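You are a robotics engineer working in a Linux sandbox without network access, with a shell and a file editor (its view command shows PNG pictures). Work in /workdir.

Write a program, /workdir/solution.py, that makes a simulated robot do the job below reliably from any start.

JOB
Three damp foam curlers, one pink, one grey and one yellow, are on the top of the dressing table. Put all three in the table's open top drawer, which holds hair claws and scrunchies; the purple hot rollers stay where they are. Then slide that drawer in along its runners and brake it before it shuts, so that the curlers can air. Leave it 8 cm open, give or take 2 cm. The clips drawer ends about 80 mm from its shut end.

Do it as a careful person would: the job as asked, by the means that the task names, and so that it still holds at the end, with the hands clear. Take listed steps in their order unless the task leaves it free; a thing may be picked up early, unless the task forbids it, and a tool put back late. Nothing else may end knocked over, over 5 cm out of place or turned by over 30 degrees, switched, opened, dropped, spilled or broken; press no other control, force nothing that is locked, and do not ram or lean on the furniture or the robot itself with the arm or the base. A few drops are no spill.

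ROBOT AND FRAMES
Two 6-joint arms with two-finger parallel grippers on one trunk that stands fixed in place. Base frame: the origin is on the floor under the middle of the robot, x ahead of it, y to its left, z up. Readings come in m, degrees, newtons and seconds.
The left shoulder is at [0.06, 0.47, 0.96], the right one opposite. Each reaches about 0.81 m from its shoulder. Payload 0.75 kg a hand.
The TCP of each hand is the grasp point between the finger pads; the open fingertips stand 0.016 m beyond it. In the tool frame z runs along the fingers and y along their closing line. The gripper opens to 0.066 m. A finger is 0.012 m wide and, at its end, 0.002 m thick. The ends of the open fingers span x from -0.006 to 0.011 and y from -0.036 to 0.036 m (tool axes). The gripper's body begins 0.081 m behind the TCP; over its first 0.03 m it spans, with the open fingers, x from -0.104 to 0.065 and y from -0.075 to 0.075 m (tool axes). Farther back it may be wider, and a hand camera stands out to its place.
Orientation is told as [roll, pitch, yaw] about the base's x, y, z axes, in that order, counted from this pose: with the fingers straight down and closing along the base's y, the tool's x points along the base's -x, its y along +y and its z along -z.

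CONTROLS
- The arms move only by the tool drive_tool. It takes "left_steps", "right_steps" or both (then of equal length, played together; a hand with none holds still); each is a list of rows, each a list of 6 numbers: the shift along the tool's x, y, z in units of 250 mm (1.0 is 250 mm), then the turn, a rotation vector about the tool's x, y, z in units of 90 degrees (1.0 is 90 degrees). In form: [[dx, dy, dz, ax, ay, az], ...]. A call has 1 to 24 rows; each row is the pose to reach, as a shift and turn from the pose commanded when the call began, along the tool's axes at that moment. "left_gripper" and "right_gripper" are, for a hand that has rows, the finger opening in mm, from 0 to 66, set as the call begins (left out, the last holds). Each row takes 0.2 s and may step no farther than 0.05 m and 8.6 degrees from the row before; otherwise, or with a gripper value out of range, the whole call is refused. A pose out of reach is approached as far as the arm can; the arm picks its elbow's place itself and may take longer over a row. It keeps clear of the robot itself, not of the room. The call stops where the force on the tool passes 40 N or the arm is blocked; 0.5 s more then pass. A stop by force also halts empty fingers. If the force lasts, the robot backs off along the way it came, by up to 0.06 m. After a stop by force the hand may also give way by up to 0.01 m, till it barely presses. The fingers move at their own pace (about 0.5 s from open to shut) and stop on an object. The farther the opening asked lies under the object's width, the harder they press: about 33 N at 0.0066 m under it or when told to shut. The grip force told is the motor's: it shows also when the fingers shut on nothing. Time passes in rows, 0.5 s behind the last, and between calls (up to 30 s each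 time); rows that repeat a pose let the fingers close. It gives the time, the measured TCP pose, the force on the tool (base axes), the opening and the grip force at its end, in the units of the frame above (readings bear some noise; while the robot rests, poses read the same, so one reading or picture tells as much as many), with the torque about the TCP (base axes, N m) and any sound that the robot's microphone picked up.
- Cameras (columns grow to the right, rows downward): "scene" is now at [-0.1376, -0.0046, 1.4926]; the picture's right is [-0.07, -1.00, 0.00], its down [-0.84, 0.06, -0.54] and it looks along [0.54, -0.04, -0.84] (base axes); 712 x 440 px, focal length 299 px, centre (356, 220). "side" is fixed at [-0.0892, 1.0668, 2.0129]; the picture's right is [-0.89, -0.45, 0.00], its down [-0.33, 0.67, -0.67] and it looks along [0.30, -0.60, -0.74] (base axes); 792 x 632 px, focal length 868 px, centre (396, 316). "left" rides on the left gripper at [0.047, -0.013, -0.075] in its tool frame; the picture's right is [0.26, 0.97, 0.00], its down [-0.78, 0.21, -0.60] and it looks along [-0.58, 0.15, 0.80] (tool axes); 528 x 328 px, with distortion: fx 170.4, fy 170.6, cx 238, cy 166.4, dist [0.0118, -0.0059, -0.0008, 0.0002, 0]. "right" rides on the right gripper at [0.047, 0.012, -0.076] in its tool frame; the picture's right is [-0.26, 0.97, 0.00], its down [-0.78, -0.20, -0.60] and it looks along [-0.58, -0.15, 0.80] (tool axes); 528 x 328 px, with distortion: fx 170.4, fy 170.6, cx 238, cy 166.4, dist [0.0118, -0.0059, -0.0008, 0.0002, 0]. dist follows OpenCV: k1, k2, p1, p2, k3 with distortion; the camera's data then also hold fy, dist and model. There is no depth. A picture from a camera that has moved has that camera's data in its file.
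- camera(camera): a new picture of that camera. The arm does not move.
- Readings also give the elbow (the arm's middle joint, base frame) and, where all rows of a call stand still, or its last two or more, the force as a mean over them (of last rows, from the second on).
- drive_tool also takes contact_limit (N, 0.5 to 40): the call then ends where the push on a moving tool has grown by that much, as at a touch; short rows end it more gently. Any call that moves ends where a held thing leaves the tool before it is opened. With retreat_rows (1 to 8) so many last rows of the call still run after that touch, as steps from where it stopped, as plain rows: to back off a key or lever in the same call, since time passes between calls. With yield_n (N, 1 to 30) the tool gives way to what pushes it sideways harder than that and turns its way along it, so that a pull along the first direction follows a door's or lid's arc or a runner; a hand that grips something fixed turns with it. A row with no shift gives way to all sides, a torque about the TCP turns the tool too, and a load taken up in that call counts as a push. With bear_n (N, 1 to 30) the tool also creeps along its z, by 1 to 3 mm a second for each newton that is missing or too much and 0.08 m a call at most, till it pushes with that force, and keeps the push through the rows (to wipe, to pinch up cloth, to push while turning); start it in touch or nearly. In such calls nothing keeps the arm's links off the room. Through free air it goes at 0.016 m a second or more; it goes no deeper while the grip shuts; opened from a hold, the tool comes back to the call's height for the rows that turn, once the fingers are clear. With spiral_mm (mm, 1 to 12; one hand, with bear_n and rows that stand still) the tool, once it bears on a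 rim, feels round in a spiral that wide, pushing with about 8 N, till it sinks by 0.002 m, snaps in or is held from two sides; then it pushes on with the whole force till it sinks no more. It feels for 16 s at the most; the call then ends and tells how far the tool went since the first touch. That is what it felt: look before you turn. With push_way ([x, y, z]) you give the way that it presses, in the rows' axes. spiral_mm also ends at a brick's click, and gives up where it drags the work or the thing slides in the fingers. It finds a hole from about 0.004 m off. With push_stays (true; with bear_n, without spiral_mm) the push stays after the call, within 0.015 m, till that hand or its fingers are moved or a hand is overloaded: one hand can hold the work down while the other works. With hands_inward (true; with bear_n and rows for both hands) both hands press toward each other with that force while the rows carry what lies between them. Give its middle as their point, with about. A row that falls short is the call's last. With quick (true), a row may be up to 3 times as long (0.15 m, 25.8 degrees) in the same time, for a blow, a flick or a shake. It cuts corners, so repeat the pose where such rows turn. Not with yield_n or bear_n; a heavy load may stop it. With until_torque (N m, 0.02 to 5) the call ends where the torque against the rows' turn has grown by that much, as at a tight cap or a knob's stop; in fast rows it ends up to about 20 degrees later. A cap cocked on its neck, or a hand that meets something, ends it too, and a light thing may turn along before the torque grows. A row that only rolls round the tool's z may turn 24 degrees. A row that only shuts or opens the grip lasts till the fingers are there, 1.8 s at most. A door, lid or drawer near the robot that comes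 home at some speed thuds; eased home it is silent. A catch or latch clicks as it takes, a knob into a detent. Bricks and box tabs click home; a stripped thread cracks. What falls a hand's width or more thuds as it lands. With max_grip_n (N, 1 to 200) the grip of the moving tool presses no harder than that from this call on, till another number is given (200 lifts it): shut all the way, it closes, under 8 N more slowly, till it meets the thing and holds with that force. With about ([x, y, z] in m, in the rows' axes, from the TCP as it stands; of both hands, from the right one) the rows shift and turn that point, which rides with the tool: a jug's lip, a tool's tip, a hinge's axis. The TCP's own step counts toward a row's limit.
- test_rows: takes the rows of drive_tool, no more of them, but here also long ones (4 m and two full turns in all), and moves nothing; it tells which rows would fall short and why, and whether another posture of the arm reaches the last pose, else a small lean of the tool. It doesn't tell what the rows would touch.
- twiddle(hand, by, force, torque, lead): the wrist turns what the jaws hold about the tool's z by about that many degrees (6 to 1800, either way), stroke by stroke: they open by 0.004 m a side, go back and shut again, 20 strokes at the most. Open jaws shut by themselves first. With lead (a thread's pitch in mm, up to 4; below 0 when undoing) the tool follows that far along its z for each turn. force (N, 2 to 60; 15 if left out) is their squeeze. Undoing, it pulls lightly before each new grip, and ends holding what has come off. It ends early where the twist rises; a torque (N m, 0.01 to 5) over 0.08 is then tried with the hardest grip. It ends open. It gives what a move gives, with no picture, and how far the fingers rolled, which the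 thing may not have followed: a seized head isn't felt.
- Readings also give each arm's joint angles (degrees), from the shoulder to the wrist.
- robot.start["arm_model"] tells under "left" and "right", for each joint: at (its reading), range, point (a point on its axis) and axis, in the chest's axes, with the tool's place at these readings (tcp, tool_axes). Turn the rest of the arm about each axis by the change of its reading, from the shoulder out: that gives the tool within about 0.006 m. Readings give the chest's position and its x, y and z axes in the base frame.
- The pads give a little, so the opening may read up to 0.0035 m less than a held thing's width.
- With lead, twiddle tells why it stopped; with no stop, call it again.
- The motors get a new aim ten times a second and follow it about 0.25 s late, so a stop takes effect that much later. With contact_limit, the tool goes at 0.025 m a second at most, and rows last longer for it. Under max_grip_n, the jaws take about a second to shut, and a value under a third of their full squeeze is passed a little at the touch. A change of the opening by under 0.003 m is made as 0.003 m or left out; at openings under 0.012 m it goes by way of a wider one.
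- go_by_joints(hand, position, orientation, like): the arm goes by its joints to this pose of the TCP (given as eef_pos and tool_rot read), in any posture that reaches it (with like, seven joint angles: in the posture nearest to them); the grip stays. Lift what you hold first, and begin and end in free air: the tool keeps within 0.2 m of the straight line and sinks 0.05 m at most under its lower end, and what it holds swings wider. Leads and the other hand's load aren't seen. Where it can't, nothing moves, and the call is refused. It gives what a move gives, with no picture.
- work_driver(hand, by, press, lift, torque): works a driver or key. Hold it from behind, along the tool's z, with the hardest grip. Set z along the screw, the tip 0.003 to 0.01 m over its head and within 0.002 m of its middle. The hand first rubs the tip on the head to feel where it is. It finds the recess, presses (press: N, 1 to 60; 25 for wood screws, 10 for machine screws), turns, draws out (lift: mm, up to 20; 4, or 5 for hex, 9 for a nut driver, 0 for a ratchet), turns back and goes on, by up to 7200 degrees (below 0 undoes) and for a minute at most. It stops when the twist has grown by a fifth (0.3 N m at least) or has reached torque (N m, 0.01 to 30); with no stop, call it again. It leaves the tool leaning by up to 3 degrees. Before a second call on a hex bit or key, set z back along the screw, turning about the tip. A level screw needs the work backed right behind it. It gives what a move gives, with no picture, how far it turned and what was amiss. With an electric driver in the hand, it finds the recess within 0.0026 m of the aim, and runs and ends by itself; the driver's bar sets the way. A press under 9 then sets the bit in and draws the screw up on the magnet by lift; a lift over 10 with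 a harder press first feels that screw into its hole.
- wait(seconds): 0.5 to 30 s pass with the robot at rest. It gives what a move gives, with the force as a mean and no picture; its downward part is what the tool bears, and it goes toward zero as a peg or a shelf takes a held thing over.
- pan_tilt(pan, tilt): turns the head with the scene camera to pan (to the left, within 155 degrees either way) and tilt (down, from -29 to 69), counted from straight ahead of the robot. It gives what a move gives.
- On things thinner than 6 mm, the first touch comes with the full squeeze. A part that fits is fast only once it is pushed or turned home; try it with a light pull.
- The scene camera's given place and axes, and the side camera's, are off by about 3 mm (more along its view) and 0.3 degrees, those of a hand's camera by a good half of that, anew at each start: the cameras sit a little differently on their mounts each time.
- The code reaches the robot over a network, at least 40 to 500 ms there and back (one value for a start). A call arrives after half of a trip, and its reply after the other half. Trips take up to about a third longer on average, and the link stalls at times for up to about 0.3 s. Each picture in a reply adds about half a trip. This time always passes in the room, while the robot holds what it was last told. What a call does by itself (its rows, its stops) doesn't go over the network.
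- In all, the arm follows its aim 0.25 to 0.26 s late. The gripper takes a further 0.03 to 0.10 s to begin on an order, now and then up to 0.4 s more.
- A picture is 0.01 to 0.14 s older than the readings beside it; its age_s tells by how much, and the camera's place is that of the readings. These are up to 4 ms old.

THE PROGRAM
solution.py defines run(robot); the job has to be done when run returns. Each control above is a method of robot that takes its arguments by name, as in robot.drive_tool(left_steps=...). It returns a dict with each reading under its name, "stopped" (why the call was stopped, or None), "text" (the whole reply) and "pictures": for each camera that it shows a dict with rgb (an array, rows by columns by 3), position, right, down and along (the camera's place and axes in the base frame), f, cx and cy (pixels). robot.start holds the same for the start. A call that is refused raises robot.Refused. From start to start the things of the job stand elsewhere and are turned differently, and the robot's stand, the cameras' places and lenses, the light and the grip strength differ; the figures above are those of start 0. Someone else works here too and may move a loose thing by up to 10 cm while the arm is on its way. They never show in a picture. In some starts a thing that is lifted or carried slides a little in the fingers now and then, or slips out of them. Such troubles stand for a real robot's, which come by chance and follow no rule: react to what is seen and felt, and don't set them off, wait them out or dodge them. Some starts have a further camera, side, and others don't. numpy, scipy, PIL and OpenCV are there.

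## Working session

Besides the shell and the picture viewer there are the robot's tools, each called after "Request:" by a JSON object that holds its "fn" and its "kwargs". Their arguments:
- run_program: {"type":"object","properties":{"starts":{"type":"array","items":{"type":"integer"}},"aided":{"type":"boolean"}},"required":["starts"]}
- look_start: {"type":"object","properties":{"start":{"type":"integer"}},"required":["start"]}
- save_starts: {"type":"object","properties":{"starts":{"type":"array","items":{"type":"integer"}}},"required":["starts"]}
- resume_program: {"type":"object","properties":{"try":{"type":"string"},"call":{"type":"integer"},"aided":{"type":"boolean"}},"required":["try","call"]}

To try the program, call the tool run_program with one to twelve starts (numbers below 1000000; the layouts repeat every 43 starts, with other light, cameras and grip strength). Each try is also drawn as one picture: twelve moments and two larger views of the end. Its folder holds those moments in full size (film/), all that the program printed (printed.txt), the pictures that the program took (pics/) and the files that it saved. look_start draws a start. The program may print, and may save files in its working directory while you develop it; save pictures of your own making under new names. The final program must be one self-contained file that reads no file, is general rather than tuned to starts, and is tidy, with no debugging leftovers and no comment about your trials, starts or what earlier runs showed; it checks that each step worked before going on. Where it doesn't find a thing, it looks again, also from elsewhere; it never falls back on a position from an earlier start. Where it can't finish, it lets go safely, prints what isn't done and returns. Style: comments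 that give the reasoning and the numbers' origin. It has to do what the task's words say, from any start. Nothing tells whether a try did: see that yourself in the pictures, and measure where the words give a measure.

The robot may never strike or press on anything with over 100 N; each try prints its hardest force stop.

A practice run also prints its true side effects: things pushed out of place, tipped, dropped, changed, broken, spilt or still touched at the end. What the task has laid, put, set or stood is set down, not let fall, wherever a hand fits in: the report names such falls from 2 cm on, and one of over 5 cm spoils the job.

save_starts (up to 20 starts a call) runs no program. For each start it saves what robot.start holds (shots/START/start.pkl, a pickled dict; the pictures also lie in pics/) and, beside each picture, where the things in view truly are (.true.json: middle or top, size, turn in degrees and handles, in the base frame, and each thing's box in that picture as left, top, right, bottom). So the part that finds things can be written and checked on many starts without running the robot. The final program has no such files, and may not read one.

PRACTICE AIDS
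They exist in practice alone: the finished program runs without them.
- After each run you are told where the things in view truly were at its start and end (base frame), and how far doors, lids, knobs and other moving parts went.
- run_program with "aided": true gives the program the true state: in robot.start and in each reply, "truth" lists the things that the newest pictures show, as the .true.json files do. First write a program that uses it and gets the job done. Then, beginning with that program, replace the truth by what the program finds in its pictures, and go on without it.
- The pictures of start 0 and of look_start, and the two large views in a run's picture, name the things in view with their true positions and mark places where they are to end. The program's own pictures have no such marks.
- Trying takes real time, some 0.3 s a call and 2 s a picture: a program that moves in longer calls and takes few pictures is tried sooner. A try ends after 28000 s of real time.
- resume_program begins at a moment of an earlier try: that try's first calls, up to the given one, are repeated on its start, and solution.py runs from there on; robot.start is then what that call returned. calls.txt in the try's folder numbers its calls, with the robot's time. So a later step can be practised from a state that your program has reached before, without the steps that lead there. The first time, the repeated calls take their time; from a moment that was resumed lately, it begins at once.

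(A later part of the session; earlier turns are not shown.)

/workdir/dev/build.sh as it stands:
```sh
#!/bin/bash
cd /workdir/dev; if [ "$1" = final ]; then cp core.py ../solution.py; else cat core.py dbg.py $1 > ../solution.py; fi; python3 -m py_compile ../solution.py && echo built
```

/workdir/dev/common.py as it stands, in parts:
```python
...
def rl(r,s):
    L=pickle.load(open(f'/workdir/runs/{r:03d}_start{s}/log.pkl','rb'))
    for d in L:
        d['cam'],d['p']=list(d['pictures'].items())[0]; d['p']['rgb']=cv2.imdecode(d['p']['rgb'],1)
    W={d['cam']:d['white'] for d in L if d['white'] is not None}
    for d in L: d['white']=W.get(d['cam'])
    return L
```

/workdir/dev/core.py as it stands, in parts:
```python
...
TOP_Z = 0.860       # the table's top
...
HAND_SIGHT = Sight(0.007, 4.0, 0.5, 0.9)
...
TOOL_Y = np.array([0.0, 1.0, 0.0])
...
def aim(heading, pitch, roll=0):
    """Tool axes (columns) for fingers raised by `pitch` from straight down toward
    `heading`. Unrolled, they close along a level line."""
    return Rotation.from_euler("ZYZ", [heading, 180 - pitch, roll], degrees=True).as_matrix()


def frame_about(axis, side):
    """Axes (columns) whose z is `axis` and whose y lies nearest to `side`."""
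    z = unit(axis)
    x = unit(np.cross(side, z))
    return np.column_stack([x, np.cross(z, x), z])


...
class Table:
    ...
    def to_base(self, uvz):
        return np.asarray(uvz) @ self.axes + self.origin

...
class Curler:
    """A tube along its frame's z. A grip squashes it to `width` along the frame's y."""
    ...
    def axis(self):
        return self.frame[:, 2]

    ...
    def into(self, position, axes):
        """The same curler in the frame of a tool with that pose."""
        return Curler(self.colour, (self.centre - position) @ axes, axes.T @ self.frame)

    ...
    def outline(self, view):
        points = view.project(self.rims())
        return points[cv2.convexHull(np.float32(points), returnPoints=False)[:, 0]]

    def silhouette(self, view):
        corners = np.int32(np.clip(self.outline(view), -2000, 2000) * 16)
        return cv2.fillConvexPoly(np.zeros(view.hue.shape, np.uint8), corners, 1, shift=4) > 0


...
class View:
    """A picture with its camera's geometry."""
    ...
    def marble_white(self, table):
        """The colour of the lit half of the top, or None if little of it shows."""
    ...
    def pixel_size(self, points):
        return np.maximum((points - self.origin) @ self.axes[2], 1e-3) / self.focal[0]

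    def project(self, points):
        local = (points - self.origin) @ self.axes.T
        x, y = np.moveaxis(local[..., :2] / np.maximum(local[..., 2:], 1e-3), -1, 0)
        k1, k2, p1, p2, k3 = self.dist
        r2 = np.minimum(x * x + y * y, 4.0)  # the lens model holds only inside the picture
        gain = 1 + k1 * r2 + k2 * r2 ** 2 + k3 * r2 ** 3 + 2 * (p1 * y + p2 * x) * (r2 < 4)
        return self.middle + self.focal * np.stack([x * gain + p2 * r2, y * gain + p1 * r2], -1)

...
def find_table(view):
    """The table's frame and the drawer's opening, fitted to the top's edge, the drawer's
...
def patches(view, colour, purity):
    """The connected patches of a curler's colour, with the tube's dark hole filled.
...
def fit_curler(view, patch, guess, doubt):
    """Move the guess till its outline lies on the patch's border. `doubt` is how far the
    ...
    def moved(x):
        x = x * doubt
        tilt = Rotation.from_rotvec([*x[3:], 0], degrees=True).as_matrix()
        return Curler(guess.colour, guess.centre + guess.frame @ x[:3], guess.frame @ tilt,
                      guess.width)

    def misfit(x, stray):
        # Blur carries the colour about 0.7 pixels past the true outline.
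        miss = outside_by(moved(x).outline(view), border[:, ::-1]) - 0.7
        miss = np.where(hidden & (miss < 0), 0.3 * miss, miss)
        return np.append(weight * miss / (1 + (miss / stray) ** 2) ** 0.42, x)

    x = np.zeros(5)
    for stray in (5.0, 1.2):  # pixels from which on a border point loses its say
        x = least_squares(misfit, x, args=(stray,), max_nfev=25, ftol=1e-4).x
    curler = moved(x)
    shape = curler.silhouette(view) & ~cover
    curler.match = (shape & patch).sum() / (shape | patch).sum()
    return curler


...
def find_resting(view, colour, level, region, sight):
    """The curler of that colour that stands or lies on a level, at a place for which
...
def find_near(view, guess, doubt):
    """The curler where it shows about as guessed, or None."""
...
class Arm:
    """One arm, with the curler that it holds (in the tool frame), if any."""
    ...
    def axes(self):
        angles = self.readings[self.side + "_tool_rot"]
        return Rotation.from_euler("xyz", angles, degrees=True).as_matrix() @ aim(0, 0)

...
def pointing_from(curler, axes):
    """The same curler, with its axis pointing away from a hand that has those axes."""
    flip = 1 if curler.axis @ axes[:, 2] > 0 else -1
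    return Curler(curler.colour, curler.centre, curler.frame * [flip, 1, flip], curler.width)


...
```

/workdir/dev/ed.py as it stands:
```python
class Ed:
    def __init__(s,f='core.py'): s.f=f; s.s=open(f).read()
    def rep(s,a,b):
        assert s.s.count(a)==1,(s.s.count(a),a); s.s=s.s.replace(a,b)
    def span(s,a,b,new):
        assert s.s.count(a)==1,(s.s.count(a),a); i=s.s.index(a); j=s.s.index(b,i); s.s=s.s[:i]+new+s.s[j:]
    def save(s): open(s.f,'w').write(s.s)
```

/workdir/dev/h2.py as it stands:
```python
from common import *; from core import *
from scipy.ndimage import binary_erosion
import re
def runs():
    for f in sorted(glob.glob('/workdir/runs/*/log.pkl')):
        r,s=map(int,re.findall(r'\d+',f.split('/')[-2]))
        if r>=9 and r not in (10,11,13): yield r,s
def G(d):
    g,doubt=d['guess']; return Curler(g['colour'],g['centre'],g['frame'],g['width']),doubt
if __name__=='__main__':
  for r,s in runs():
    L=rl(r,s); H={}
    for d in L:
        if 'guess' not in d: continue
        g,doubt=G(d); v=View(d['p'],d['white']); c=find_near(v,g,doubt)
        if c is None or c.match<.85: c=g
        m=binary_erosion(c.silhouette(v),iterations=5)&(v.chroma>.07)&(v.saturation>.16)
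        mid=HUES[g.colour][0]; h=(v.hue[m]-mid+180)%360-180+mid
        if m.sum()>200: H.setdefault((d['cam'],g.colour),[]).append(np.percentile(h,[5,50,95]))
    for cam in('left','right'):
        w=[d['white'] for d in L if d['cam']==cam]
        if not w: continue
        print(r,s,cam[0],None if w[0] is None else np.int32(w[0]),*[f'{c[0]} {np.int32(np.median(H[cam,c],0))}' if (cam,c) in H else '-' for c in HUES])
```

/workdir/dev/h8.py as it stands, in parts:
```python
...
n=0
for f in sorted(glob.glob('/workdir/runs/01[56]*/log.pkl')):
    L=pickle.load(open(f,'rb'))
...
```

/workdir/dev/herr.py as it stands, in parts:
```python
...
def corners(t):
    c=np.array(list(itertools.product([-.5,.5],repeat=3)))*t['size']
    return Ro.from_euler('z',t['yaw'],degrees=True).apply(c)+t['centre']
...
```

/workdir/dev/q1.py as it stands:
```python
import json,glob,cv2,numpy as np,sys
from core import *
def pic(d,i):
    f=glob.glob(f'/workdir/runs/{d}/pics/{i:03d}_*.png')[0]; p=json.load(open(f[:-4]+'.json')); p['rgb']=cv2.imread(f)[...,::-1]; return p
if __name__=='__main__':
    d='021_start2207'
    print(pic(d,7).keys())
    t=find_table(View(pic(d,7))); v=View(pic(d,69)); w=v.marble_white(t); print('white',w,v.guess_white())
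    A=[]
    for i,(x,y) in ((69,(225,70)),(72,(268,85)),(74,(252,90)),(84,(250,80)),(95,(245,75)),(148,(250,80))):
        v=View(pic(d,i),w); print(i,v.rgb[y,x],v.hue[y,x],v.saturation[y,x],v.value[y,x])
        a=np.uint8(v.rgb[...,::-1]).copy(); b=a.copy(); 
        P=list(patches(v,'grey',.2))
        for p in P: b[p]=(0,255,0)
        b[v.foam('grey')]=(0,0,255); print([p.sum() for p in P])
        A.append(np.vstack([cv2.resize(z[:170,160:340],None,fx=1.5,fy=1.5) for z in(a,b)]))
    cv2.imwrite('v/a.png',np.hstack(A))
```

View /workdir/dev/v/a.png

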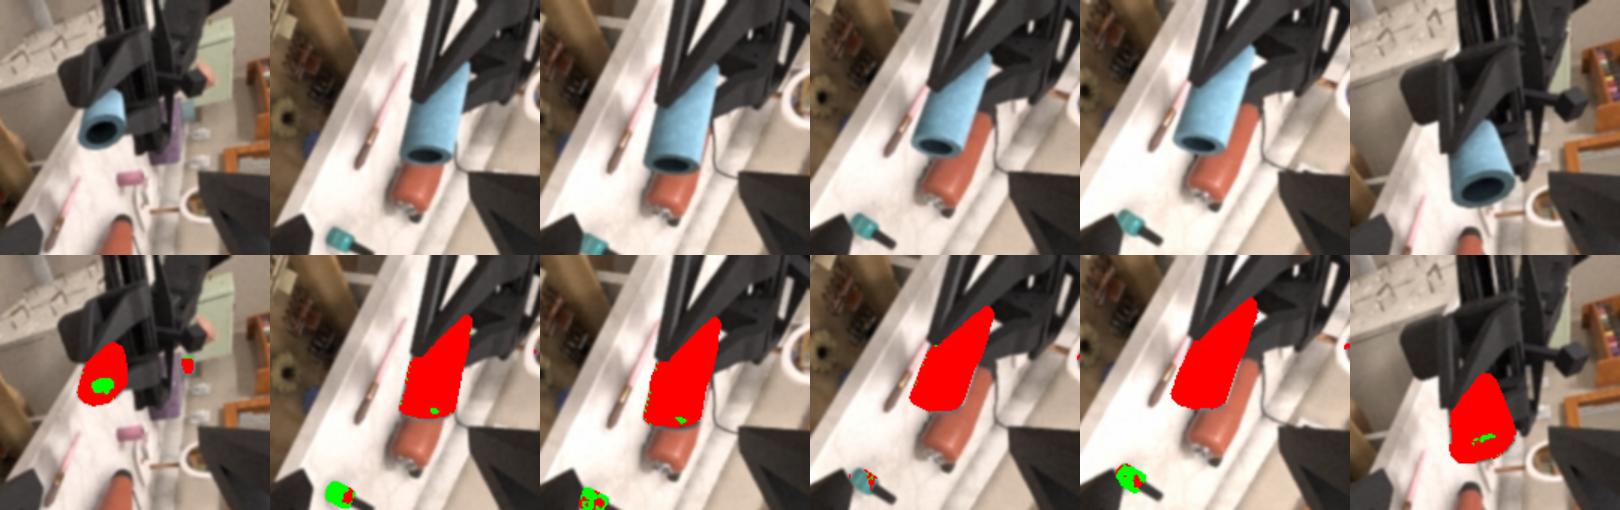

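```bash
cd /workdir/dev && cp core.py core_v1.py && ./build.sh && cat pf.py
```

```text
built
# pf.py run:start:pic,pic ... -> montage with patches (thin) and the fit (white)
import sys
from common import *; from core import *; from mont import mont
ims=[];lab=[]
for a in sys.argv[1:]:
    r,s,ks=a.split(':'); L=rl(int(r),int(s))
    for k in map(int,ks.split(',')):
        d=L[k]; v=View(d['p'],d['white']); im=d['p']['rgb'].copy(); g,doubt=d['guess']
        for p in patches(v,g['colour'],.2): cv2.drawContours(im,cv2.findContours(np.uint8(p),1,2)[0],-1,(255,0,0),1)
        c=find_near(v,Curler(g['colour'],g['centre'],g['frame'],g['width']),doubt)
        if c: cv2.polylines(im,[np.int32(c.outline(v))],True,(0,255,0),1)
        ims.append(im); lab.append(f'{s}:{k} {d["cam"]} {c and round(c.match,2)}')
mont(ims,2 if len(ims)<5 else 3,'v/a.png',lab)
```

Request:
{"fn": "run_program", "kwargs": {"starts": [2207], "aided": true}}

```text
start 2207: the program ran to its end; ended at 298 s after 184 calls; force stops 0; side effects: none; picture: runs/022_start2207/film.png
truly, at the start (base frame, m): foam curler middle [0.732, 0.324, 0.891], turned -69.0 degrees; clips drawer top [0.636, -0.029, 0.665], turned -86.0 degrees; foam curler middle [0.628, 0.266, 0.891], turned 174.0 degrees; foam curler middle [0.663, 0.329, 0.891], turned -92.0 degrees; clips drawer middle [0.568, -0.034, 0.699], slid to 0.21 (shut 0.0, open 0.385); hot roller middle [0.613, 0.791, 0.891], turned -86.0 degrees; hot roller middle [0.618, 0.721, 0.891], turned -86.0 degrees; hot roller middle [0.622, 0.652, 0.891], turned -86.0 degrees; powder compact lid middle [0.595, 0.92, 0.875], turned to -0.0 degrees (shut 0.0, open 125.0); nail polish cap middle [0.662, -0.097, 0.902], turned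 -86.0 degrees; powder compact middle [0.595, 0.92, 0.866], turned -72.0 degrees; makeup brush middle [0.62, 0.079, 0.866], turned -86.0 degrees; nail polish bottle middle [0.662, -0.097, 0.879], turned -86.0 degrees
truly, at the end (base frame, m): foam curler middle [0.63, -0.09, 0.696], turned 54.0 degrees; foam curler middle [0.63, -0.042, 0.696], turned 174.0 degrees; foam curler middle [0.622, 0.013, 0.696], turned -160.0 degrees; clips drawer middle [0.693, -0.025, 0.699], slid to 0.0849 (shut 0.0, open 0.385); hot roller middle [0.622, 0.652, 0.891], turned -86.0 degrees; rechargeable battery middle [0.601, 0.52, 0.867], turned -86.0 degrees
truly, parts that move: clips drawer slides from 0 (shut) to 385 (open) mm: 210 at the start, 84.9 to 210 on the way, 84.9 at the end; powder compact lid turns from 0 (shut) to 125 (open) degrees: -0 at the start, -0 to -0 on the way, -0 at the end; hair dryer switch slides from 0 (shut) to 16 (open) mm: -0 at the start, -0 to -0 on the way, -0 at the end; mirror light key slides from 0 (shut) to 2 (open) mm: -0 at the start, -0 to -0 on the way, -0 at the end; battery cover turns from 0 (shut) to 100 (open) degrees: -0 at the start, -0 to -0 on the way, -0 at the end; hair claw jaw turns from 0 (shut) to 42 (open) degrees: -0 at the start, -0 to -0 on the way, -0 at the end; hair claw jaw turns from 0 (shut) to 42 (open) degrees: -0 at the start, -0 to -0 on the way, -0 at the end; hair claw jaw turns from 0 (shut) to 42 (open) degrees: -0 at the start, -0 to -0 on the way, -0 at the end
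Trying again: the yellow curler is not before the left hand.
Done: the curlers are in the drawer, 84 mm open.
```

```bash
cd /workdir && awk '/hand_over<deliver/{f=1} /lower<stow/{f=0} f' runs/022_start2207/trace.txt | cut -c1-150 | head -44; cat dev/common.py; cat dev/h7.py | head -40
```

```text
101.5 l hand_over<deliver at [-89  36 980] err [ 0.9 18.2  7.2] 2deg F [ 20 -11  -6] op 0.0188 q [ 32  37  79  91  55 -22] 
105.0 l hand_over<deliver at [-89  38 999] err [-0.6  1.1  1.7] 0deg F [ 16 -10  -5] op 0.0188 q [32 35 80 92 55 67] 
108.9 r take_from<hand_over at [-114  -96 1043] err [-1.7 -8.  -3.6] 2deg F [-12  -6  -1] op 0.066 q [ 23  13 102  83  52 -20] 
  [pic 16 right] 
     find_near yellow [-100.8   23.6  991.1] tilt 73 m 0.95 tool [ 16.2  -7.5 130.8] [5.8 3.1] vs true [ -6.6   1.3 -16.9] tilt 106 
110.0 r take_from<hand_over at [-123  -70 1029] err [-3.7  8.8  0.3] 1deg F [2 0 4] op 0.066 q [ 27  13 107  98  46 -33] 
  [pic 17 right] 
     find_near yellow [-103.6   25.6  991.3] tilt 71 m 0.94 tool [ 11.7  -9.8 104.2] [11.3 -3.2] vs true [ -9.5   3.  -16.7] tilt 106 
111.4 r close_in<take_from at [-123  -38 1003] err [ 3.7 -7.6  0.5] 1deg F [-10  -8   1] op 0.066 q [ 32  17 105 101  42 -34] 
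  [pic 18 right] 
     find_near yellow [-103.5   28.2  992.1] tilt 71 m 0.96 tool [ 1.8  9.3 70.3] [12.2 -1.6] vs true [ -9.6   5.7 -15.9] tilt 106 
112.7 r close_in<take_from at [-108   -4 1003] err [-0.9  0.9 -0.3] 0deg F [-12 -11   0] op 0.066 q [ 35  23  97 101  39 -32] 
  [pic 19 right] 
     find_near yellow [-101.3   29.9  993.8] tilt 72 m 0.97 tool [ 4.   0.7 35.6] [12.8 -1.3] vs true [ -7.5   7.5 -14.2] tilt 106 
113.8 r close_in<take_from at [-98  16 997] err [-1.3 -0.4  1.5] 0deg F [-12 -10   0] op 0.066 q [ 36  26  92 100  37 -30] 
  [pic 20 right] 
     find_near yellow [-101.9   29.4  995.6] tilt 70 m 0.97 tool [ 6.7  1.7 11. ] [11.6 -2.8] vs true [ -8.    6.9 -12.4] tilt 106 
118.5 r fingers (0,) 0.0192 0.0288 8.1 
119.8 l fingers (0.022699999999999998,) 0.0244 0.0248 7.8 
122.3 l fingers (0.0279,) 0.0285 0.0202 2.6 
123.3 l fingers (0.066,) 0.0656 0.0195 0.1 
124.8 l take_from<hand_over at [-84 104 979] err [ 2.8 -0.3  1.1] 1deg F [ 18 -10  -5] op 0.0656 q [25 32 90 93 61 59] 
128.4 l hand_over<deliver at [ -76  210 1053] err [-0.7 -3.7 -1.7] 1deg F [19 -6 -2] op 0.0656 q [ 12  19  96  84  73 -23] 
132.2 l hand_over<deliver at [ -78  213 1048] err [ 4.1 -1.2 -1.5] 0deg F [18 -5  2] op 0.0656 q [ 20  17  77  39  72 -76] 
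     plan_berth right [-71.   -8.9 709.7] tilt 10 score 48.4 
137.1 r bring_over_drawer<line_up at [ -97  -31 1017] err [ 1.4 -0.4  2.4] 0deg F [4 3 4] op 0.0192 q [ 45  36  45  -1  81 -49] 
  [pic 21 right] 
     find_near yellow [ -95.   -38.1 1007. ] tilt 11 m 0.96 tool [ 7.9 -0.2  9.7] [6.3 2.7] vs true [ 0.3 10.1 -2. ] tilt 170 
     plan_berth right [-71.  -10.9 709.2] tilt 10 score 48.8 
138.8 r stow<deliver at [-73 -12 921] err [ 1.1  2.5 -2.2] 1deg F [-18 -18  -2] op 0.0192 q [ 44  45  48  -1  71 -50] 
140.7 r stow<deliver at [-66  -5 846] err [-5.4 -5.2 -1.1] 1deg F [6 5 4] op 0.0192 q [ 44  50  53   0  59 -50] 
190.3 l hand_over<deliver at [-86  36 979] err [-1.7 19.   8.8] 2deg F [ 21 -12  -5] op 0.0194 q [ 32  37  76  85  55 -16] 
193.7 l hand_over<deliver at [-87  39 998] err [-1.3 -1.2  0.4] 0deg F [10 -6 -7] op 0.0194 q [32 34 78 86 53 73] 
194.7 r fingers (0.066,) 0.0194 0.066 0.0 
198.8 r take_from<hand_over at [ -96  -90 1050] err [ 3.6 -9.5 -2.3] 2deg F [-14  -7  -1] op 0.066 q [21 20 84 68 64 -5] 
  [pic 27 right] 
     find_near pink [-95.1  24.  992.5] tilt 65 m 0.90 tool [  4.3  -3.4 128.7] [-4.9  1. ] 
199.7 r take_from<hand_over at [ -99  -67 1024] err [-6.9 -9.2  8.2] 1deg F [14  6  0] op 0.066 q [ 25  21  90  74  55 -11] 
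  [pic 28 right] 
     find_near pink [-94.9  29.6 988.6] tilt 64 m 0.92 tool [  8.4   8.3 102.5] [-2.9 -1.2] 
201.0 r close_in<take_from at [-108  -34 1026] err [ 5.5  7.4 -6.5] 1deg F [-12  -8  -1] op 0.066 q [ 29  21  90  75  50 -11] 
  [pic 29 right] 
     find_near pink [-92.3  31.1 989. ] tilt 64 m 0.85 tool [-5.8 -7.2 77. ] [-3.7 -2.5] 
202.3 r close_in<take_from at [ -96    0 1007] err [ 0.5  3.6 -1.9] 0deg F [-13 -12  -1] op 0.066 q [33 27 83 76 48 -9] 
import pickle, json, glob, os, numpy as np
def load(s):
    d=pickle.load(open(f'/workdir/shots/{s}/start.pkl','rb'))
    th={}
    for f in glob.glob(f'/workdir/shots/{s}/pics/*.true.json'):
        for t in json.load(open(f))['things']:
            key=(t['name'],tuple(t.get('centre',t.get('top'))))
            th[key]=t
    return d,list(th.values())
def starts():
    return sorted(int(x) for x in os.listdir('/workdir/shots'))
def frame(th):
    """origin: handle at start (z=0); u: into table; v: left"""
    h=[t for t in th if t['name']=='clips drawer' and 'handles' in t][0]
    tp=[t for t in th if t['name']=='clips drawer' and 'top' in t][0]
    o=np.array(h['handles'][0]); u=np.array(tp['top'])-o; u[2]=0; u/=np.linalg.norm(u); o[2]=0
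    return o,np.array([u,[-u[1],u[0],0],[0,0,1]])
import cv2
def proj(p,P):
    P=np.asarray(P,float); d=P-p['position']
    z=d@p['along']; x=d@p['right']/z; y=d@p['down']/z
    if 'dist' in p:
        k1,k2,p1,p2,k3=p['dist']; r=x*x+y*y; g=1+k1*r+k2*r*r+k3*r**3
        x,y=x*g+2*p1*x*y+p2*(r+2*x*x), y*g+p1*(r+2*y*y)+2*p2*x*y
    return np.stack([p['cx']+p['f']*x,p['cy']+p.get('fy',p['f'])*y],-1)
def samp(im,uv):
    return cv2.remap(im,uv[...,0].astype('f4'),uv[...,1].astype('f4'),cv2.INTER_LINEAR)
def runlog(r):
    f=glob.glob(f'/workdir/runs/{int(r):03d}_*/log.pkl')[0]; L=pickle.load(open(f,'rb'))
    for d in L:
        d['cam'],d['p']=list(d['pictures'].items())[0]
        if d['p']['rgb'].ndim<3: d['p']['rgb']=cv2.imdecode(d['p']['rgb'],1)
    return L
def rl(r,s):
    L=pickle.load(open(f'/workdir/runs/{r:03d}_start{s}/log.pkl','rb'))
    for d in L:
        d['cam'],d['p']=list(d['pictures'].items())[0]; d['p']['rgb']=cv2.imdecode(d['p']['rgb'],1)
    W={d['cam']:d['white'] for d in L if d['white'] is not None}
    for d in L: d['white']=W.get(d['cam'])
    return L
from common import *; from core import *
from h2 import runs
np.set_printoptions(precision=2,suppress=True,linewidth=200)
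class R: pass
W={c:[] for c in HUES}
for r,s in runs():
    L=rl(r,s); d=L[1]; v=View(d['p'],d['white']); q=R(); q.start=d; j=Job(q); j.table=find_table(v)
    for col in HUES:
        c=find_resting(v,col,TOP_Z,j.on_top,HEAD_SIGHT)
        if c is None or not c.upright: print(r,s,col,c and 'lying')
        else: m=c.silhouette(v); W[col].append((c.match,v.foam(col)[m].mean(),np.median(v.hue[m])))
for c in W: print(c,np.percentile(W[c],[0,10,50,100],axis=0).T)
```

```bash
cd /workdir/dev && cat > q2.py <<'EOF'
from q1 import *; from common import rl
import core
np.set_printoptions(precision=1,suppress=True)
d='021_start2207'
L=rl(22,2207)
def mount(cam):
    x=next(x for x in L if x['cam']==cam); a=Arm(None,x,cam); v=View(x['p']); return (v.origin-a.position)@a.axes, v.axes@a.axes
def tool(v,cam):
    o,R=mount(cam); A=v.axes.T@R; return v.origin-A@o,A
t=find_table(View(pic(d,45))); wl=View(pic(d,11)).marble_white(t); w=View(pic(d,69)).marble_white(t)
v=View(pic(d,57),wl); c=find_resting(v,'grey',TOP_Z,lambda p:True,HAND_SIGHT); P,A=tool(v,'left'); h=pointing_from(c,A).into(P,A); flat=[1,0,1]
h=Curler('grey',h.centre*flat,frame_about(h.axis*flat,TOOL_Y)); sl=np.degrees(np.arctan2(h.axis[0],h.axis[2])); print('held',h.centre*1000,sl)
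A=aim(-90,90-.4*sl,-180); g0=Curler('grey',t.to_base([-.088,.039,.999])+A@h.centre,A@h.frame,.021)
doubt=(0.015, 0.015, 0.015, 6, 12); M=[]
for seq in ((69,72,74),(80,82,84),(90,92,95)):
    g=g0; row=[]
    for i in seq:
        v=View(pic(d,i),w); P,A=tool(v,'right'); p=max(patches(v,'grey',.2),key=np.sum); f=fit_curler(v,p,g,doubt)
        k=lambda c:(lambda h:(h.centre*1000,np.degrees(np.arctan2(h.axis[:2],h.axis[2]))))(pointing_from(c,A).into(P,A))
        print(i,'guess',*k(g),'fit',*k(f),round(f.match,2))
        a=cv2.resize(np.uint8(v.rgb[...,::-1]),None,fx=2,fy=2)
        for cc,col in((g,(0,0,255)),(f,(0,255,0))): cv2.polylines(a,[np.int32(cc.outline(v)*2)],True,col,1)
        cov=cv2.resize(np.uint8((v.value<.33)&(v.chroma<.05))*255,None,fx=2,fy=2)
        row.append(np.hstack([a[:260,340:600],np.dstack([cov]*3)[:260,340:600]]))
        if f.match>.75: g=f
    M.append(np.hstack(row))
cv2.imwrite('v/a.png',np.vstack(M))
EOF
python3 q2.py
```

```text
held [ 9.9  0.  12.1] 30.454783863098736
69 guess [  4.6   9.6 127.2] [9.5 2.1] fit [ 14.5  -4.1 111.6] [-19.5 -17.2] 0.97
72 guess [ 2.3  6.7 93.7] [9.8 0.9] fit [23.6 26.4 62.5] [11.2  0.4] 0.59
74 guess [ 7.2 -7.5 78.6] [10.2 -0.5] fit [15.4 19.5 88.3] [19.3 21.6] 0.91
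80 guess [  2.3 -15.6 132.9] [10.2 -0.4] fit [ 13.4 -33.7 142. ] [8.7 1.4] 0.95
82 guess [ 12.   27.7 122.8] [34.9 35.3] fit [  6.3  51.4 112.6] [34.7 35.5] 0.95
84 guess [ 22.3  24.1 106.9] [36. 34.] fit [ 20.7  22.4 107.2] [41.3 38.4] 0.93
90 guess [ -1.6 -13.9 130.8] [ 9.9 -0. ] fit [  7.9 -29.  140.8] [7.  3.1] 0.94
92 guess [ 12.2  26.9 123.3] [35.  35.8] fit [  9.6  49.3 114. ] [37.  35.4] 0.95
95 guess [ 26.8  21.1 103.6] [38.3 34.2] fit [ 23.4  17.6 105.9] [40.4 38.6] 0.93
```

View /workdir/dev/v/a.png

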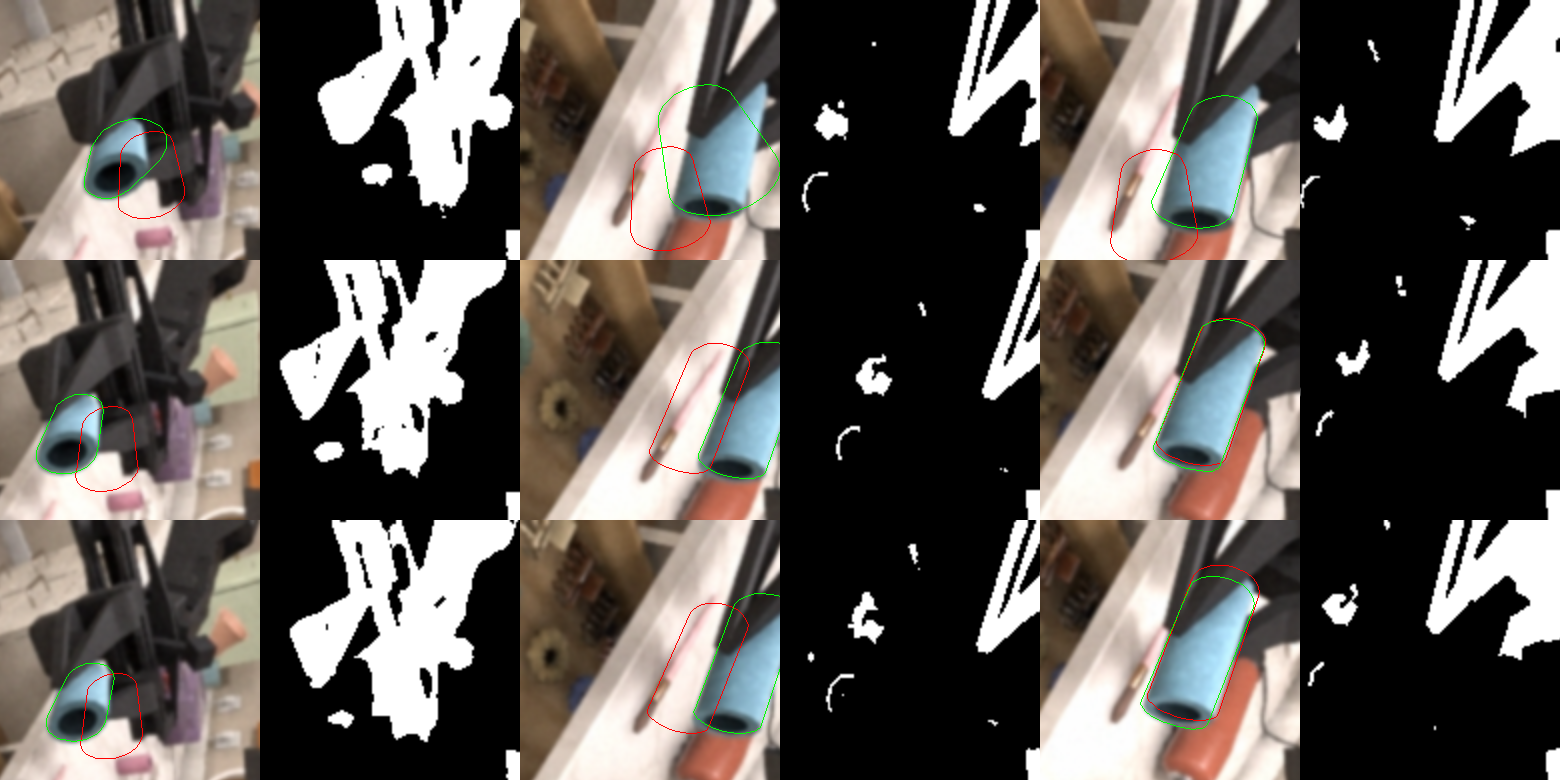

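```bash
cd /workdir/dev && cat > h9.py <<'EOF'
from common import *; from core import *
import core,sys,inspect
src=inspect.getsource(core.fit_curler)
old='''    x = np.zeros(5)
'''
V={'now':src,
 'shift':src.replace(old,'''    x = least_squares(lambda x: misfit(np.append(x, [0, 0]), 5.0), np.zeros(3), max_nfev=25, ftol=1e-3).x
    x = np.append(x, [0, 0])
'''),
 'centroid':src.replace(old,'''    across = (np.argwhere(patch).mean(0)[::-1] - view.project(guess.centre)) @ view.axes[:2]
    x = np.append(across * view.pixel_size(guess.centre) @ guess.frame / doubt[:3], [0, 0])
'''),
 'both':src.replace(old,'''    across = (np.argwhere(patch).mean(0)[::-1] - view.project(guess.centre)) @ view.axes[:2]
    x = across * view.pixel_size(guess.centre) @ guess.frame / doubt[:3]
    x = least_squares(lambda x: misfit(np.append(x, [0, 0]), 5.0), x, max_nfev=25, ftol=1e-3).x
    x = np.append(x, [0, 0])
''')}
F={}
for k,s in V.items():
    g=dict(core.__dict__); exec(s,g); F[k]=g['fit_curler']
rng=np.random.default_rng(0); R={k:[] for k in F}
part=int(sys.argv[1])
for f in (sorted(glob.glob('/workdir/runs/01[56]*/log.pkl')+glob.glob('/workdir/runs/02[02]*/log.pkl')))[part::2]:
    r,s=f.split('/')[3].split('_start'); L=rl(int(r),int(s))
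    for i,d in enumerate(L):
        if not(d['tag'].startswith('look<take_from') and not L[i-1]['tag'].startswith('look<take_from') and 'guess' in d): continue
        v=View(d['p'],d['white']); g,doubt=d['guess']; G=Curler(g['colour'],g['centre'],g['frame'],g['width'])
        sh=binary_dilation(G.silhouette(v),iterations=20)
        p=max(patches(v,G.colour,.2),key=lambda p:(p&sh).sum())
        ref=F['both'](v,p,G,doubt)
        for n in range(8):
            g2=Curler(G.colour,G.centre+rng.normal(0,.011,3),Rotation.from_rotvec(rng.normal(0,3,3),degrees=True).as_matrix()@G.frame,G.width)
            for k in F:
                c=F[k](v,p,g2,doubt); R[k].append((np.degrees(np.arccos(min(1,c.axis@G.axis))),np.linalg.norm(c.centre-ref.centre)*1000,c.match))
for k,r in R.items():
    r=np.array(r); print(k,len(r),'tilt',np.percentile(r[:,0],[50,90,99,100]).round(1),'pos',np.percentile(r[:,1],[50,90,99,100]).round(1),'match',np.percentile(r[:,2],[0,1,10,50]).round(2),'>20deg',(r[:,0]>20).sum())
EOF
export OMP_NUM_THREADS=1 OPENBLAS_NUM_THREADS=1; python3 h9.py 0 > /tmp/a0 2>&1 & python3 h9.py 1 > /tmp/a1 2>&1; wait; cat /tmp/a0 /tmp/a1
```

```text
now 312 tilt [ 5.7 18.  32.5 40.8] pos [ 1.8 13.7 38.  62.5] match [0.01 0.08 0.88 0.95] >20deg 24
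shift 312 tilt [ 5.2  8.7 25.3 33. ] pos [ 1.8  5.1 16.  24.3] match [0.58 0.6  0.9  0.95] >20deg 5
centroid 312 tilt [ 5.2  8.7 30.7 33. ] pos [ 1.7  4.6  9.5 16.3] match [0.58 0.59 0.9  0.95] >20deg 8
both 312 tilt [ 5.2  8.7 30.4 33. ] pos [ 1.7  4.8 16.  24.3] match [0.58 0.59 0.9  0.95] >20deg 8
now 320 tilt [ 6.3 17.3 27.6 33.9] pos [ 2.  17.4 32.  50.2] match [0.75 0.76 0.89 0.95] >20deg 25
shift 320 tilt [ 6.  10.4 17.5 33.9] pos [ 1.6  4.8 22.7 33.6] match [0.76 0.77 0.92 0.95] >20deg 1
centroid 320 tilt [ 5.9 10.3 16.4 19.6] pos [ 1.6  4.5 13.8 33.6] match [0.76 0.77 0.92 0.95] >20deg 0
both 320 tilt [ 6.  10.4 16.4 19.6] pos [ 1.6  4.8 22.5 33.6] match [0.76 0.77 0.92 0.95] >20deg 0
```

```bash
cd /workdir/dev && python3 - <<'EOF'
from ed import Ed
e=Ed()
e.rep('''    x = np.zeros(5)
''','''    # Begin right over the patch: from beside it, the fit would lean across instead of moving.
    across = (np.argwhere(patch).mean(0)[::-1] - view.project(guess.centre)) @ view.axes[:2]
    x = np.append(across * view.pixel_size(guess.centre) @ guess.frame / doubt[:3], [0, 0])
''')
e.save()
EOF
cat > h10.py <<'EOF'
# refit every logged find_near with the present code and with core_v1
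from common import *; from core import *
import core_v1,sys
part=int(sys.argv[1]); R=[]
for f in (sorted(glob.glob('/workdir/runs/01[5689]*/log.pkl')+glob.glob('/workdir/runs/02[02-9]*/log.pkl')))[part::2]:
    r,s=f.split('/')[3].split('_start'); L=rl(int(r),int(s))
    for i,d in enumerate(L):
        if 'guess' not in d: continue
        v=View(d['p'],d['white']); g,doubt=d['guess']; G=Curler(g['colour'],g['centre'],g['frame'],g['width'])
        a,b=find_near(v,G,doubt),core_v1.find_near(v,G,doubt)
        if a is None or b is None: print(f'{int(r)}:{s}:{i}',d['tag'],a and round(a.match,2),b and round(b.match,2)); continue
        ang=lambda p,q:np.degrees(np.arccos(min(1,p.axis@q.axis)))
        e=np.linalg.norm(a.centre-b.centre)*1000; R.append(a.match)
        if a.match<.86 or e>3 or ang(a,b)>4 or ang(a,G)>14: print(f'{int(r)}:{s}:{i}',d['tag'],'m %.2f %.2f'%(a.match,b.match),'d %.0f'%e,'ang new %.0f old %.0f'%(ang(a,G),ang(b,G)))
print(len(R),np.percentile(R,[1,10,50]))
EOF
export OMP_NUM_THREADS=1 OPENBLAS_NUM_THREADS=1; python3 h10.py 0 > /tmp/a0 2>&1 & python3 h10.py 1 > /tmp/a1 2>&1; wait; cat /tmp/a0 /tmp/a1
```

```text
15:45:4 look<close_in 0.97 None
15:48:11 look<line_up m 0.82 0.82 d 0 ang new 5 old 5
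15:51:6 look<take_from m 0.97 0.96 d 24 ang new 2 old 25
15:51:7 look<take_from m 0.94 0.94 d 0 ang new 23 old 23
15:51:11 look<line_up m 0.76 0.76 d 0 ang new 5 old 5
15:51:17 look<take_from m 0.95 0.93 d 25 ang new 2 old 23
15:51:18 look<take_from m 0.96 0.96 d 0 ang new 24 old 24
15:56:6 look<take_from m 0.95 0.95 d 4 ang new 8 old 8
15:60:18 look<take_from m 0.96 0.96 d 8 ang new 3 old 3
16:77:20 look<close_in m 0.84 0.89 d 28 ang new 5 old 20
16:77:21 look<close_in m 0.92 0.82 d 25 ang new 23 old 4
18:4:16 look<line_up m 0.81 0.81 d 0 ang new 2 old 2
20:100:3 look<close_in None None
20:100:21 look<take_from 0.96 None
20:100:22 look<take_from m 0.95 0.89 d 27 ang new 4 old 33
20:100:23 look<close_in m 0.89 0.83 d 5 ang new 8 old 5
20:100:24 look<close_in m 0.80 0.95 d 33 ang new 3 old 21
20:100:25 look<take_from m 0.95 0.88 d 29 ang new 5 old 31
20:100:26 look<take_from m 0.96 0.96 d 0 ang new 23 old 23
20:105:9 look<close_in None None
20:93:11 look<line_up m 0.83 0.83 d 0 ang new 9 old 9
22:2207:29 look<close_in m 0.85 0.85 d 0 ang new 2 old 2
458 [0.8327993  0.93556799 0.9706298 ]
15:47:5 look<close_in 0.99 None
15:47:36 look<close_in None 0.92
15:47:37 look<close_in None 0.95
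15:49:3 look<close_in None None
15:54:11 look<line_up m 0.82 0.82 d 0 ang new 1 old 1
15:54:26 look<close_in m 0.96 0.98 d 3 ang new 3 old 4
15:59:16 look<close_in None 0.91
15:61:26 look<close_in None None
16:69:17 look<take_from m 0.97 0.84 d 24 ang new 5 old 9
16:69:28 look<take_from m 0.95 0.93 d 16 ang new 8 old 9
16:69:29 look<take_from m 0.95 0.94 d 16 ang new 8 old 8
16:69:31 look<take_from m 0.94 0.94 d 15 ang new 7 old 8
16:69:34 look<take_from m 0.95 0.95 d 11 ang new 7 old 8
16:69:44 look<close_in m 0.97 0.97 d 0 ang new 14 old 14
16:69:49 look<take_from m 0.96 0.88 d 12 ang new 9 old 29
16:69:60 look<take_from m 0.92 0.92 d 0 ang new 16 old 16
16:72:11 look<line_up m 0.83 0.83 d 0 ang new 2 old 2
19:4:32 look<close_in None 0.91
20:101:6 look<take_from m 0.93 0.89 d 16 ang new 4 old 9
20:80:16 look<close_in None 0.89
20:89:11 look<line_up m 0.77 0.77 d 0 ang new 4 old 4
440 [0.89128053 0.93323664 0.9688728 ]
```

```bash
cd /workdir/dev && python3 pf.py 15:47:36 15:59:16 19:4:32 20:80:16 16:77:20 20:100:24 20:89:11 15:51:11 22:2207:29
```

```text
(no output)
```

View /workdir/dev/v/a.png

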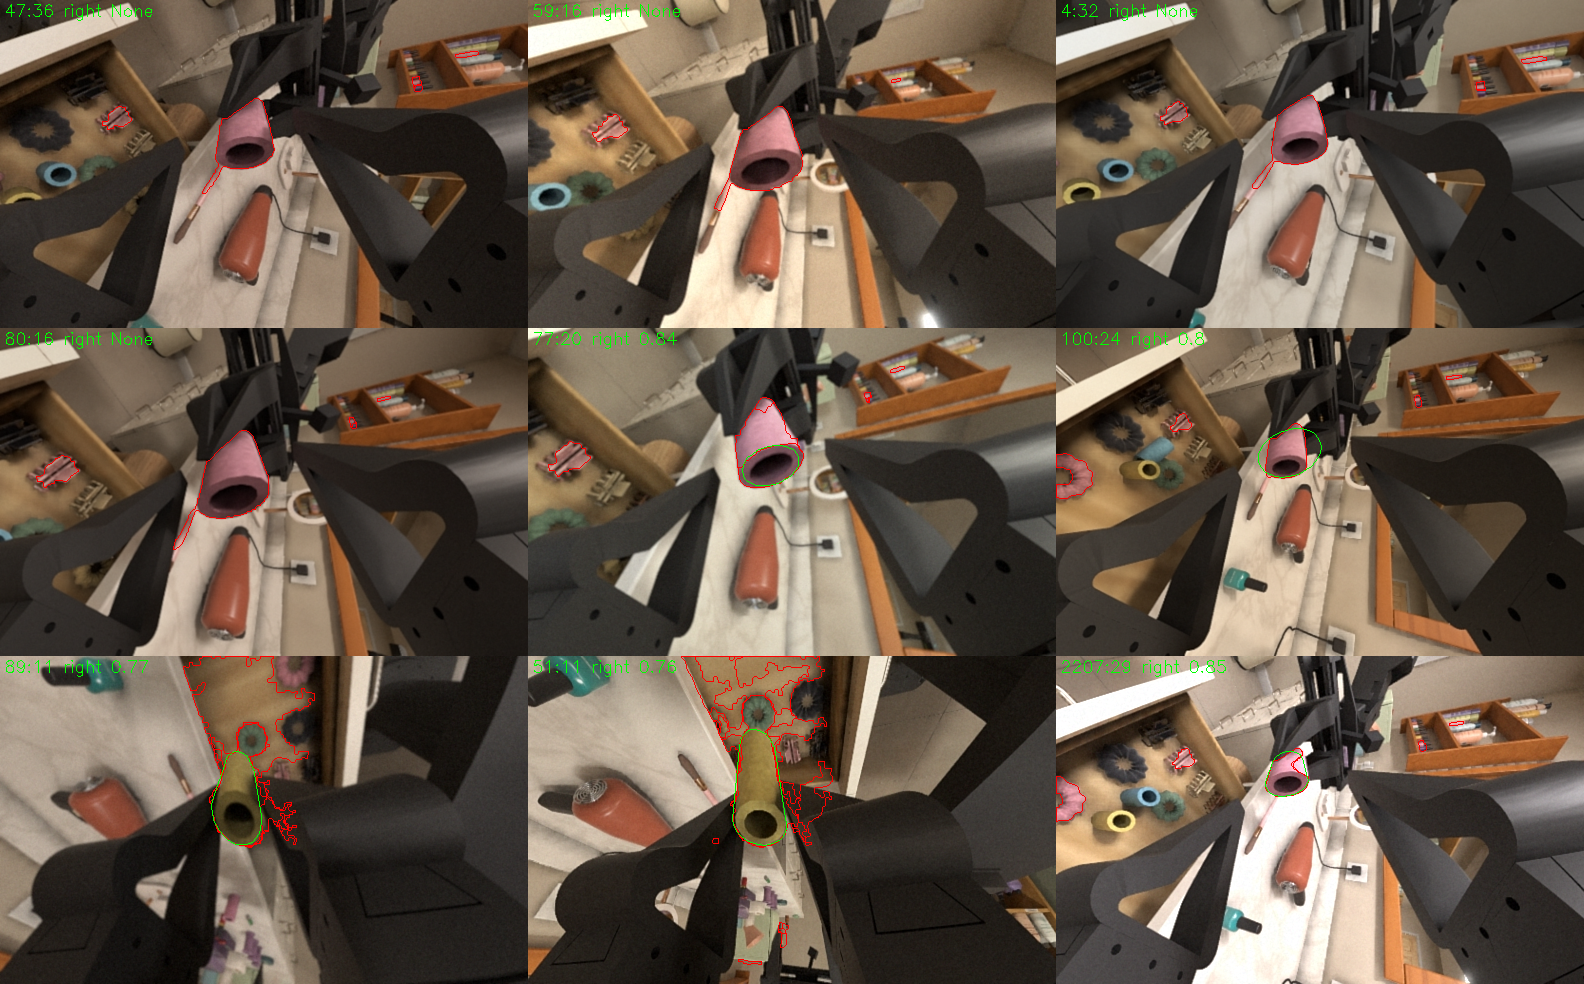

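```bash
cd /workdir/dev && python3 - <<'EOF'
from ed import Ed
e=Ed()
e.span('''    # Begin right over the patch: from beside it''','''    shape = curler.silhouette(view) & ~cover''','''    def settle(x):
        for stray in (5.0, 1.2):  # pixels from which on a border point loses its say
            fit = least_squares(misfit, x, args=(stray,), max_nfev=25, ftol=1e-4)
            x = fit.x
        return fit

    # From beside the patch the fit may lean across instead of moving: begin over it, too.
    across = (np.argwhere(patch).mean(0)[::-1] - view.project(guess.centre)) @ view.axes[:2]
    over = np.append(across * view.pixel_size(guess.centre) @ guess.frame / doubt[:3], [0, 0])
    curler = moved(min(settle(np.zeros(5)), settle(over), key=lambda fit: fit.cost).x)
''')
e.rep('''def patches(view, colour, purity):''','''def without_tails(patch):
    """The patch less all that is under a third as thick as its body, such as a brush's
    handle behind a curler. Growing back by half more than was pared keeps square corners."""
    depth = cv2.distanceTransform(np.uint8(patch), cv2.DIST_L2, 5)
    pared = depth.max() / 3
    return patch & (cv2.distanceTransform(np.uint8(depth <= pared), cv2.DIST_L2, 5) <= 1.5 * pared)


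def patches(view, colour, purity):''')
e.rep('''                yield patch
''','''                yield without_tails(patch)
''')
e.save()
EOF
export OMP_NUM_THREADS=1 OPENBLAS_NUM_THREADS=1; python3 h10.py 0 > /tmp/a0 2>&1 & python3 h10.py 1 > /tmp/a1 2>&1; wait; cat /tmp/a0 /tmp/a1
```

```text
15:45:4 look<close_in 0.97 None
15:48:11 look<line_up m 0.82 0.82 d 0 ang new 5 old 5
15:51:6 look<take_from m 0.97 0.96 d 24 ang new 2 old 25
15:51:7 look<take_from m 0.94 0.94 d 0 ang new 23 old 23
15:51:11 look<line_up m 0.76 0.76 d 0 ang new 5 old 5
15:51:17 look<take_from m 0.95 0.93 d 25 ang new 2 old 23
15:51:18 look<take_from m 0.96 0.96 d 0 ang new 24 old 24
15:56:6 look<take_from m 0.95 0.95 d 4 ang new 8 old 8
15:60:18 look<take_from m 0.96 0.96 d 8 ang new 3 old 3
16:77:20 look<close_in m 0.89 0.89 d 0 ang new 20 old 20
16:77:21 look<close_in m 0.92 0.82 d 25 ang new 23 old 4
18:4:16 look<line_up m 0.81 0.81 d 0 ang new 1 old 2
18:4:25 look<close_in m 0.96 0.97 d 4 ang new 2 old 2
18:4:26 look<close_in m 0.97 0.99 d 6 ang new 2 old 3
20:100:3 look<close_in None None
20:100:21 look<take_from 0.96 None
20:100:22 look<take_from m 0.95 0.89 d 27 ang new 4 old 33
20:100:23 look<close_in m 0.89 0.83 d 5 ang new 8 old 5
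20:100:24 look<close_in m 0.95 0.95 d 0 ang new 21 old 21
20:100:25 look<take_from m 0.95 0.88 d 29 ang new 5 old 31
20:100:26 look<take_from m 0.96 0.96 d 0 ang new 23 old 23
20:105:9 look<close_in None None
20:93:11 look<line_up m 0.83 0.83 d 0 ang new 9 old 9
458 [0.87486436 0.93974804 0.97039528]
15:47:5 look<close_in 0.99 None
15:47:26 look<close_in m 0.97 0.96 d 3 ang new 7 old 1
15:49:3 look<close_in None None
15:54:11 look<line_up m 0.82 0.82 d 0 ang new 1 old 1
15:61:26 look<close_in None None
15:75:12 look<line_up m 0.95 0.94 d 4 ang new 5 old 2
16:63:13 look<take_from m 0.95 0.95 d 14 ang new 4 old 1
16:69:17 look<take_from m 0.97 0.84 d 24 ang new 5 old 9
16:69:28 look<take_from m 0.95 0.93 d 16 ang new 8 old 9
16:69:29 look<take_from m 0.95 0.94 d 16 ang new 8 old 8
16:69:31 look<take_from m 0.94 0.94 d 15 ang new 7 old 8
16:69:34 look<take_from m 0.95 0.95 d 11 ang new 7 old 8
16:69:43 look<take_from m 0.87 0.88 d 9 ang new 12 old 12
16:69:44 look<close_in m 0.97 0.97 d 0 ang new 14 old 14
16:69:49 look<take_from m 0.96 0.88 d 12 ang new 9 old 29
16:69:60 look<take_from m 0.92 0.92 d 0 ang new 16 old 16
16:72:11 look<line_up m 0.83 0.83 d 0 ang new 2 old 2
20:101:6 look<take_from m 0.93 0.89 d 16 ang new 4 old 9
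20:89:11 look<line_up m 0.77 0.77 d 0 ang new 4 old 4
20:96:13 look<line_up m 0.89 0.89 d 4 ang new 7 old 6
445 [0.88731289 0.93912487 0.96905767]
```

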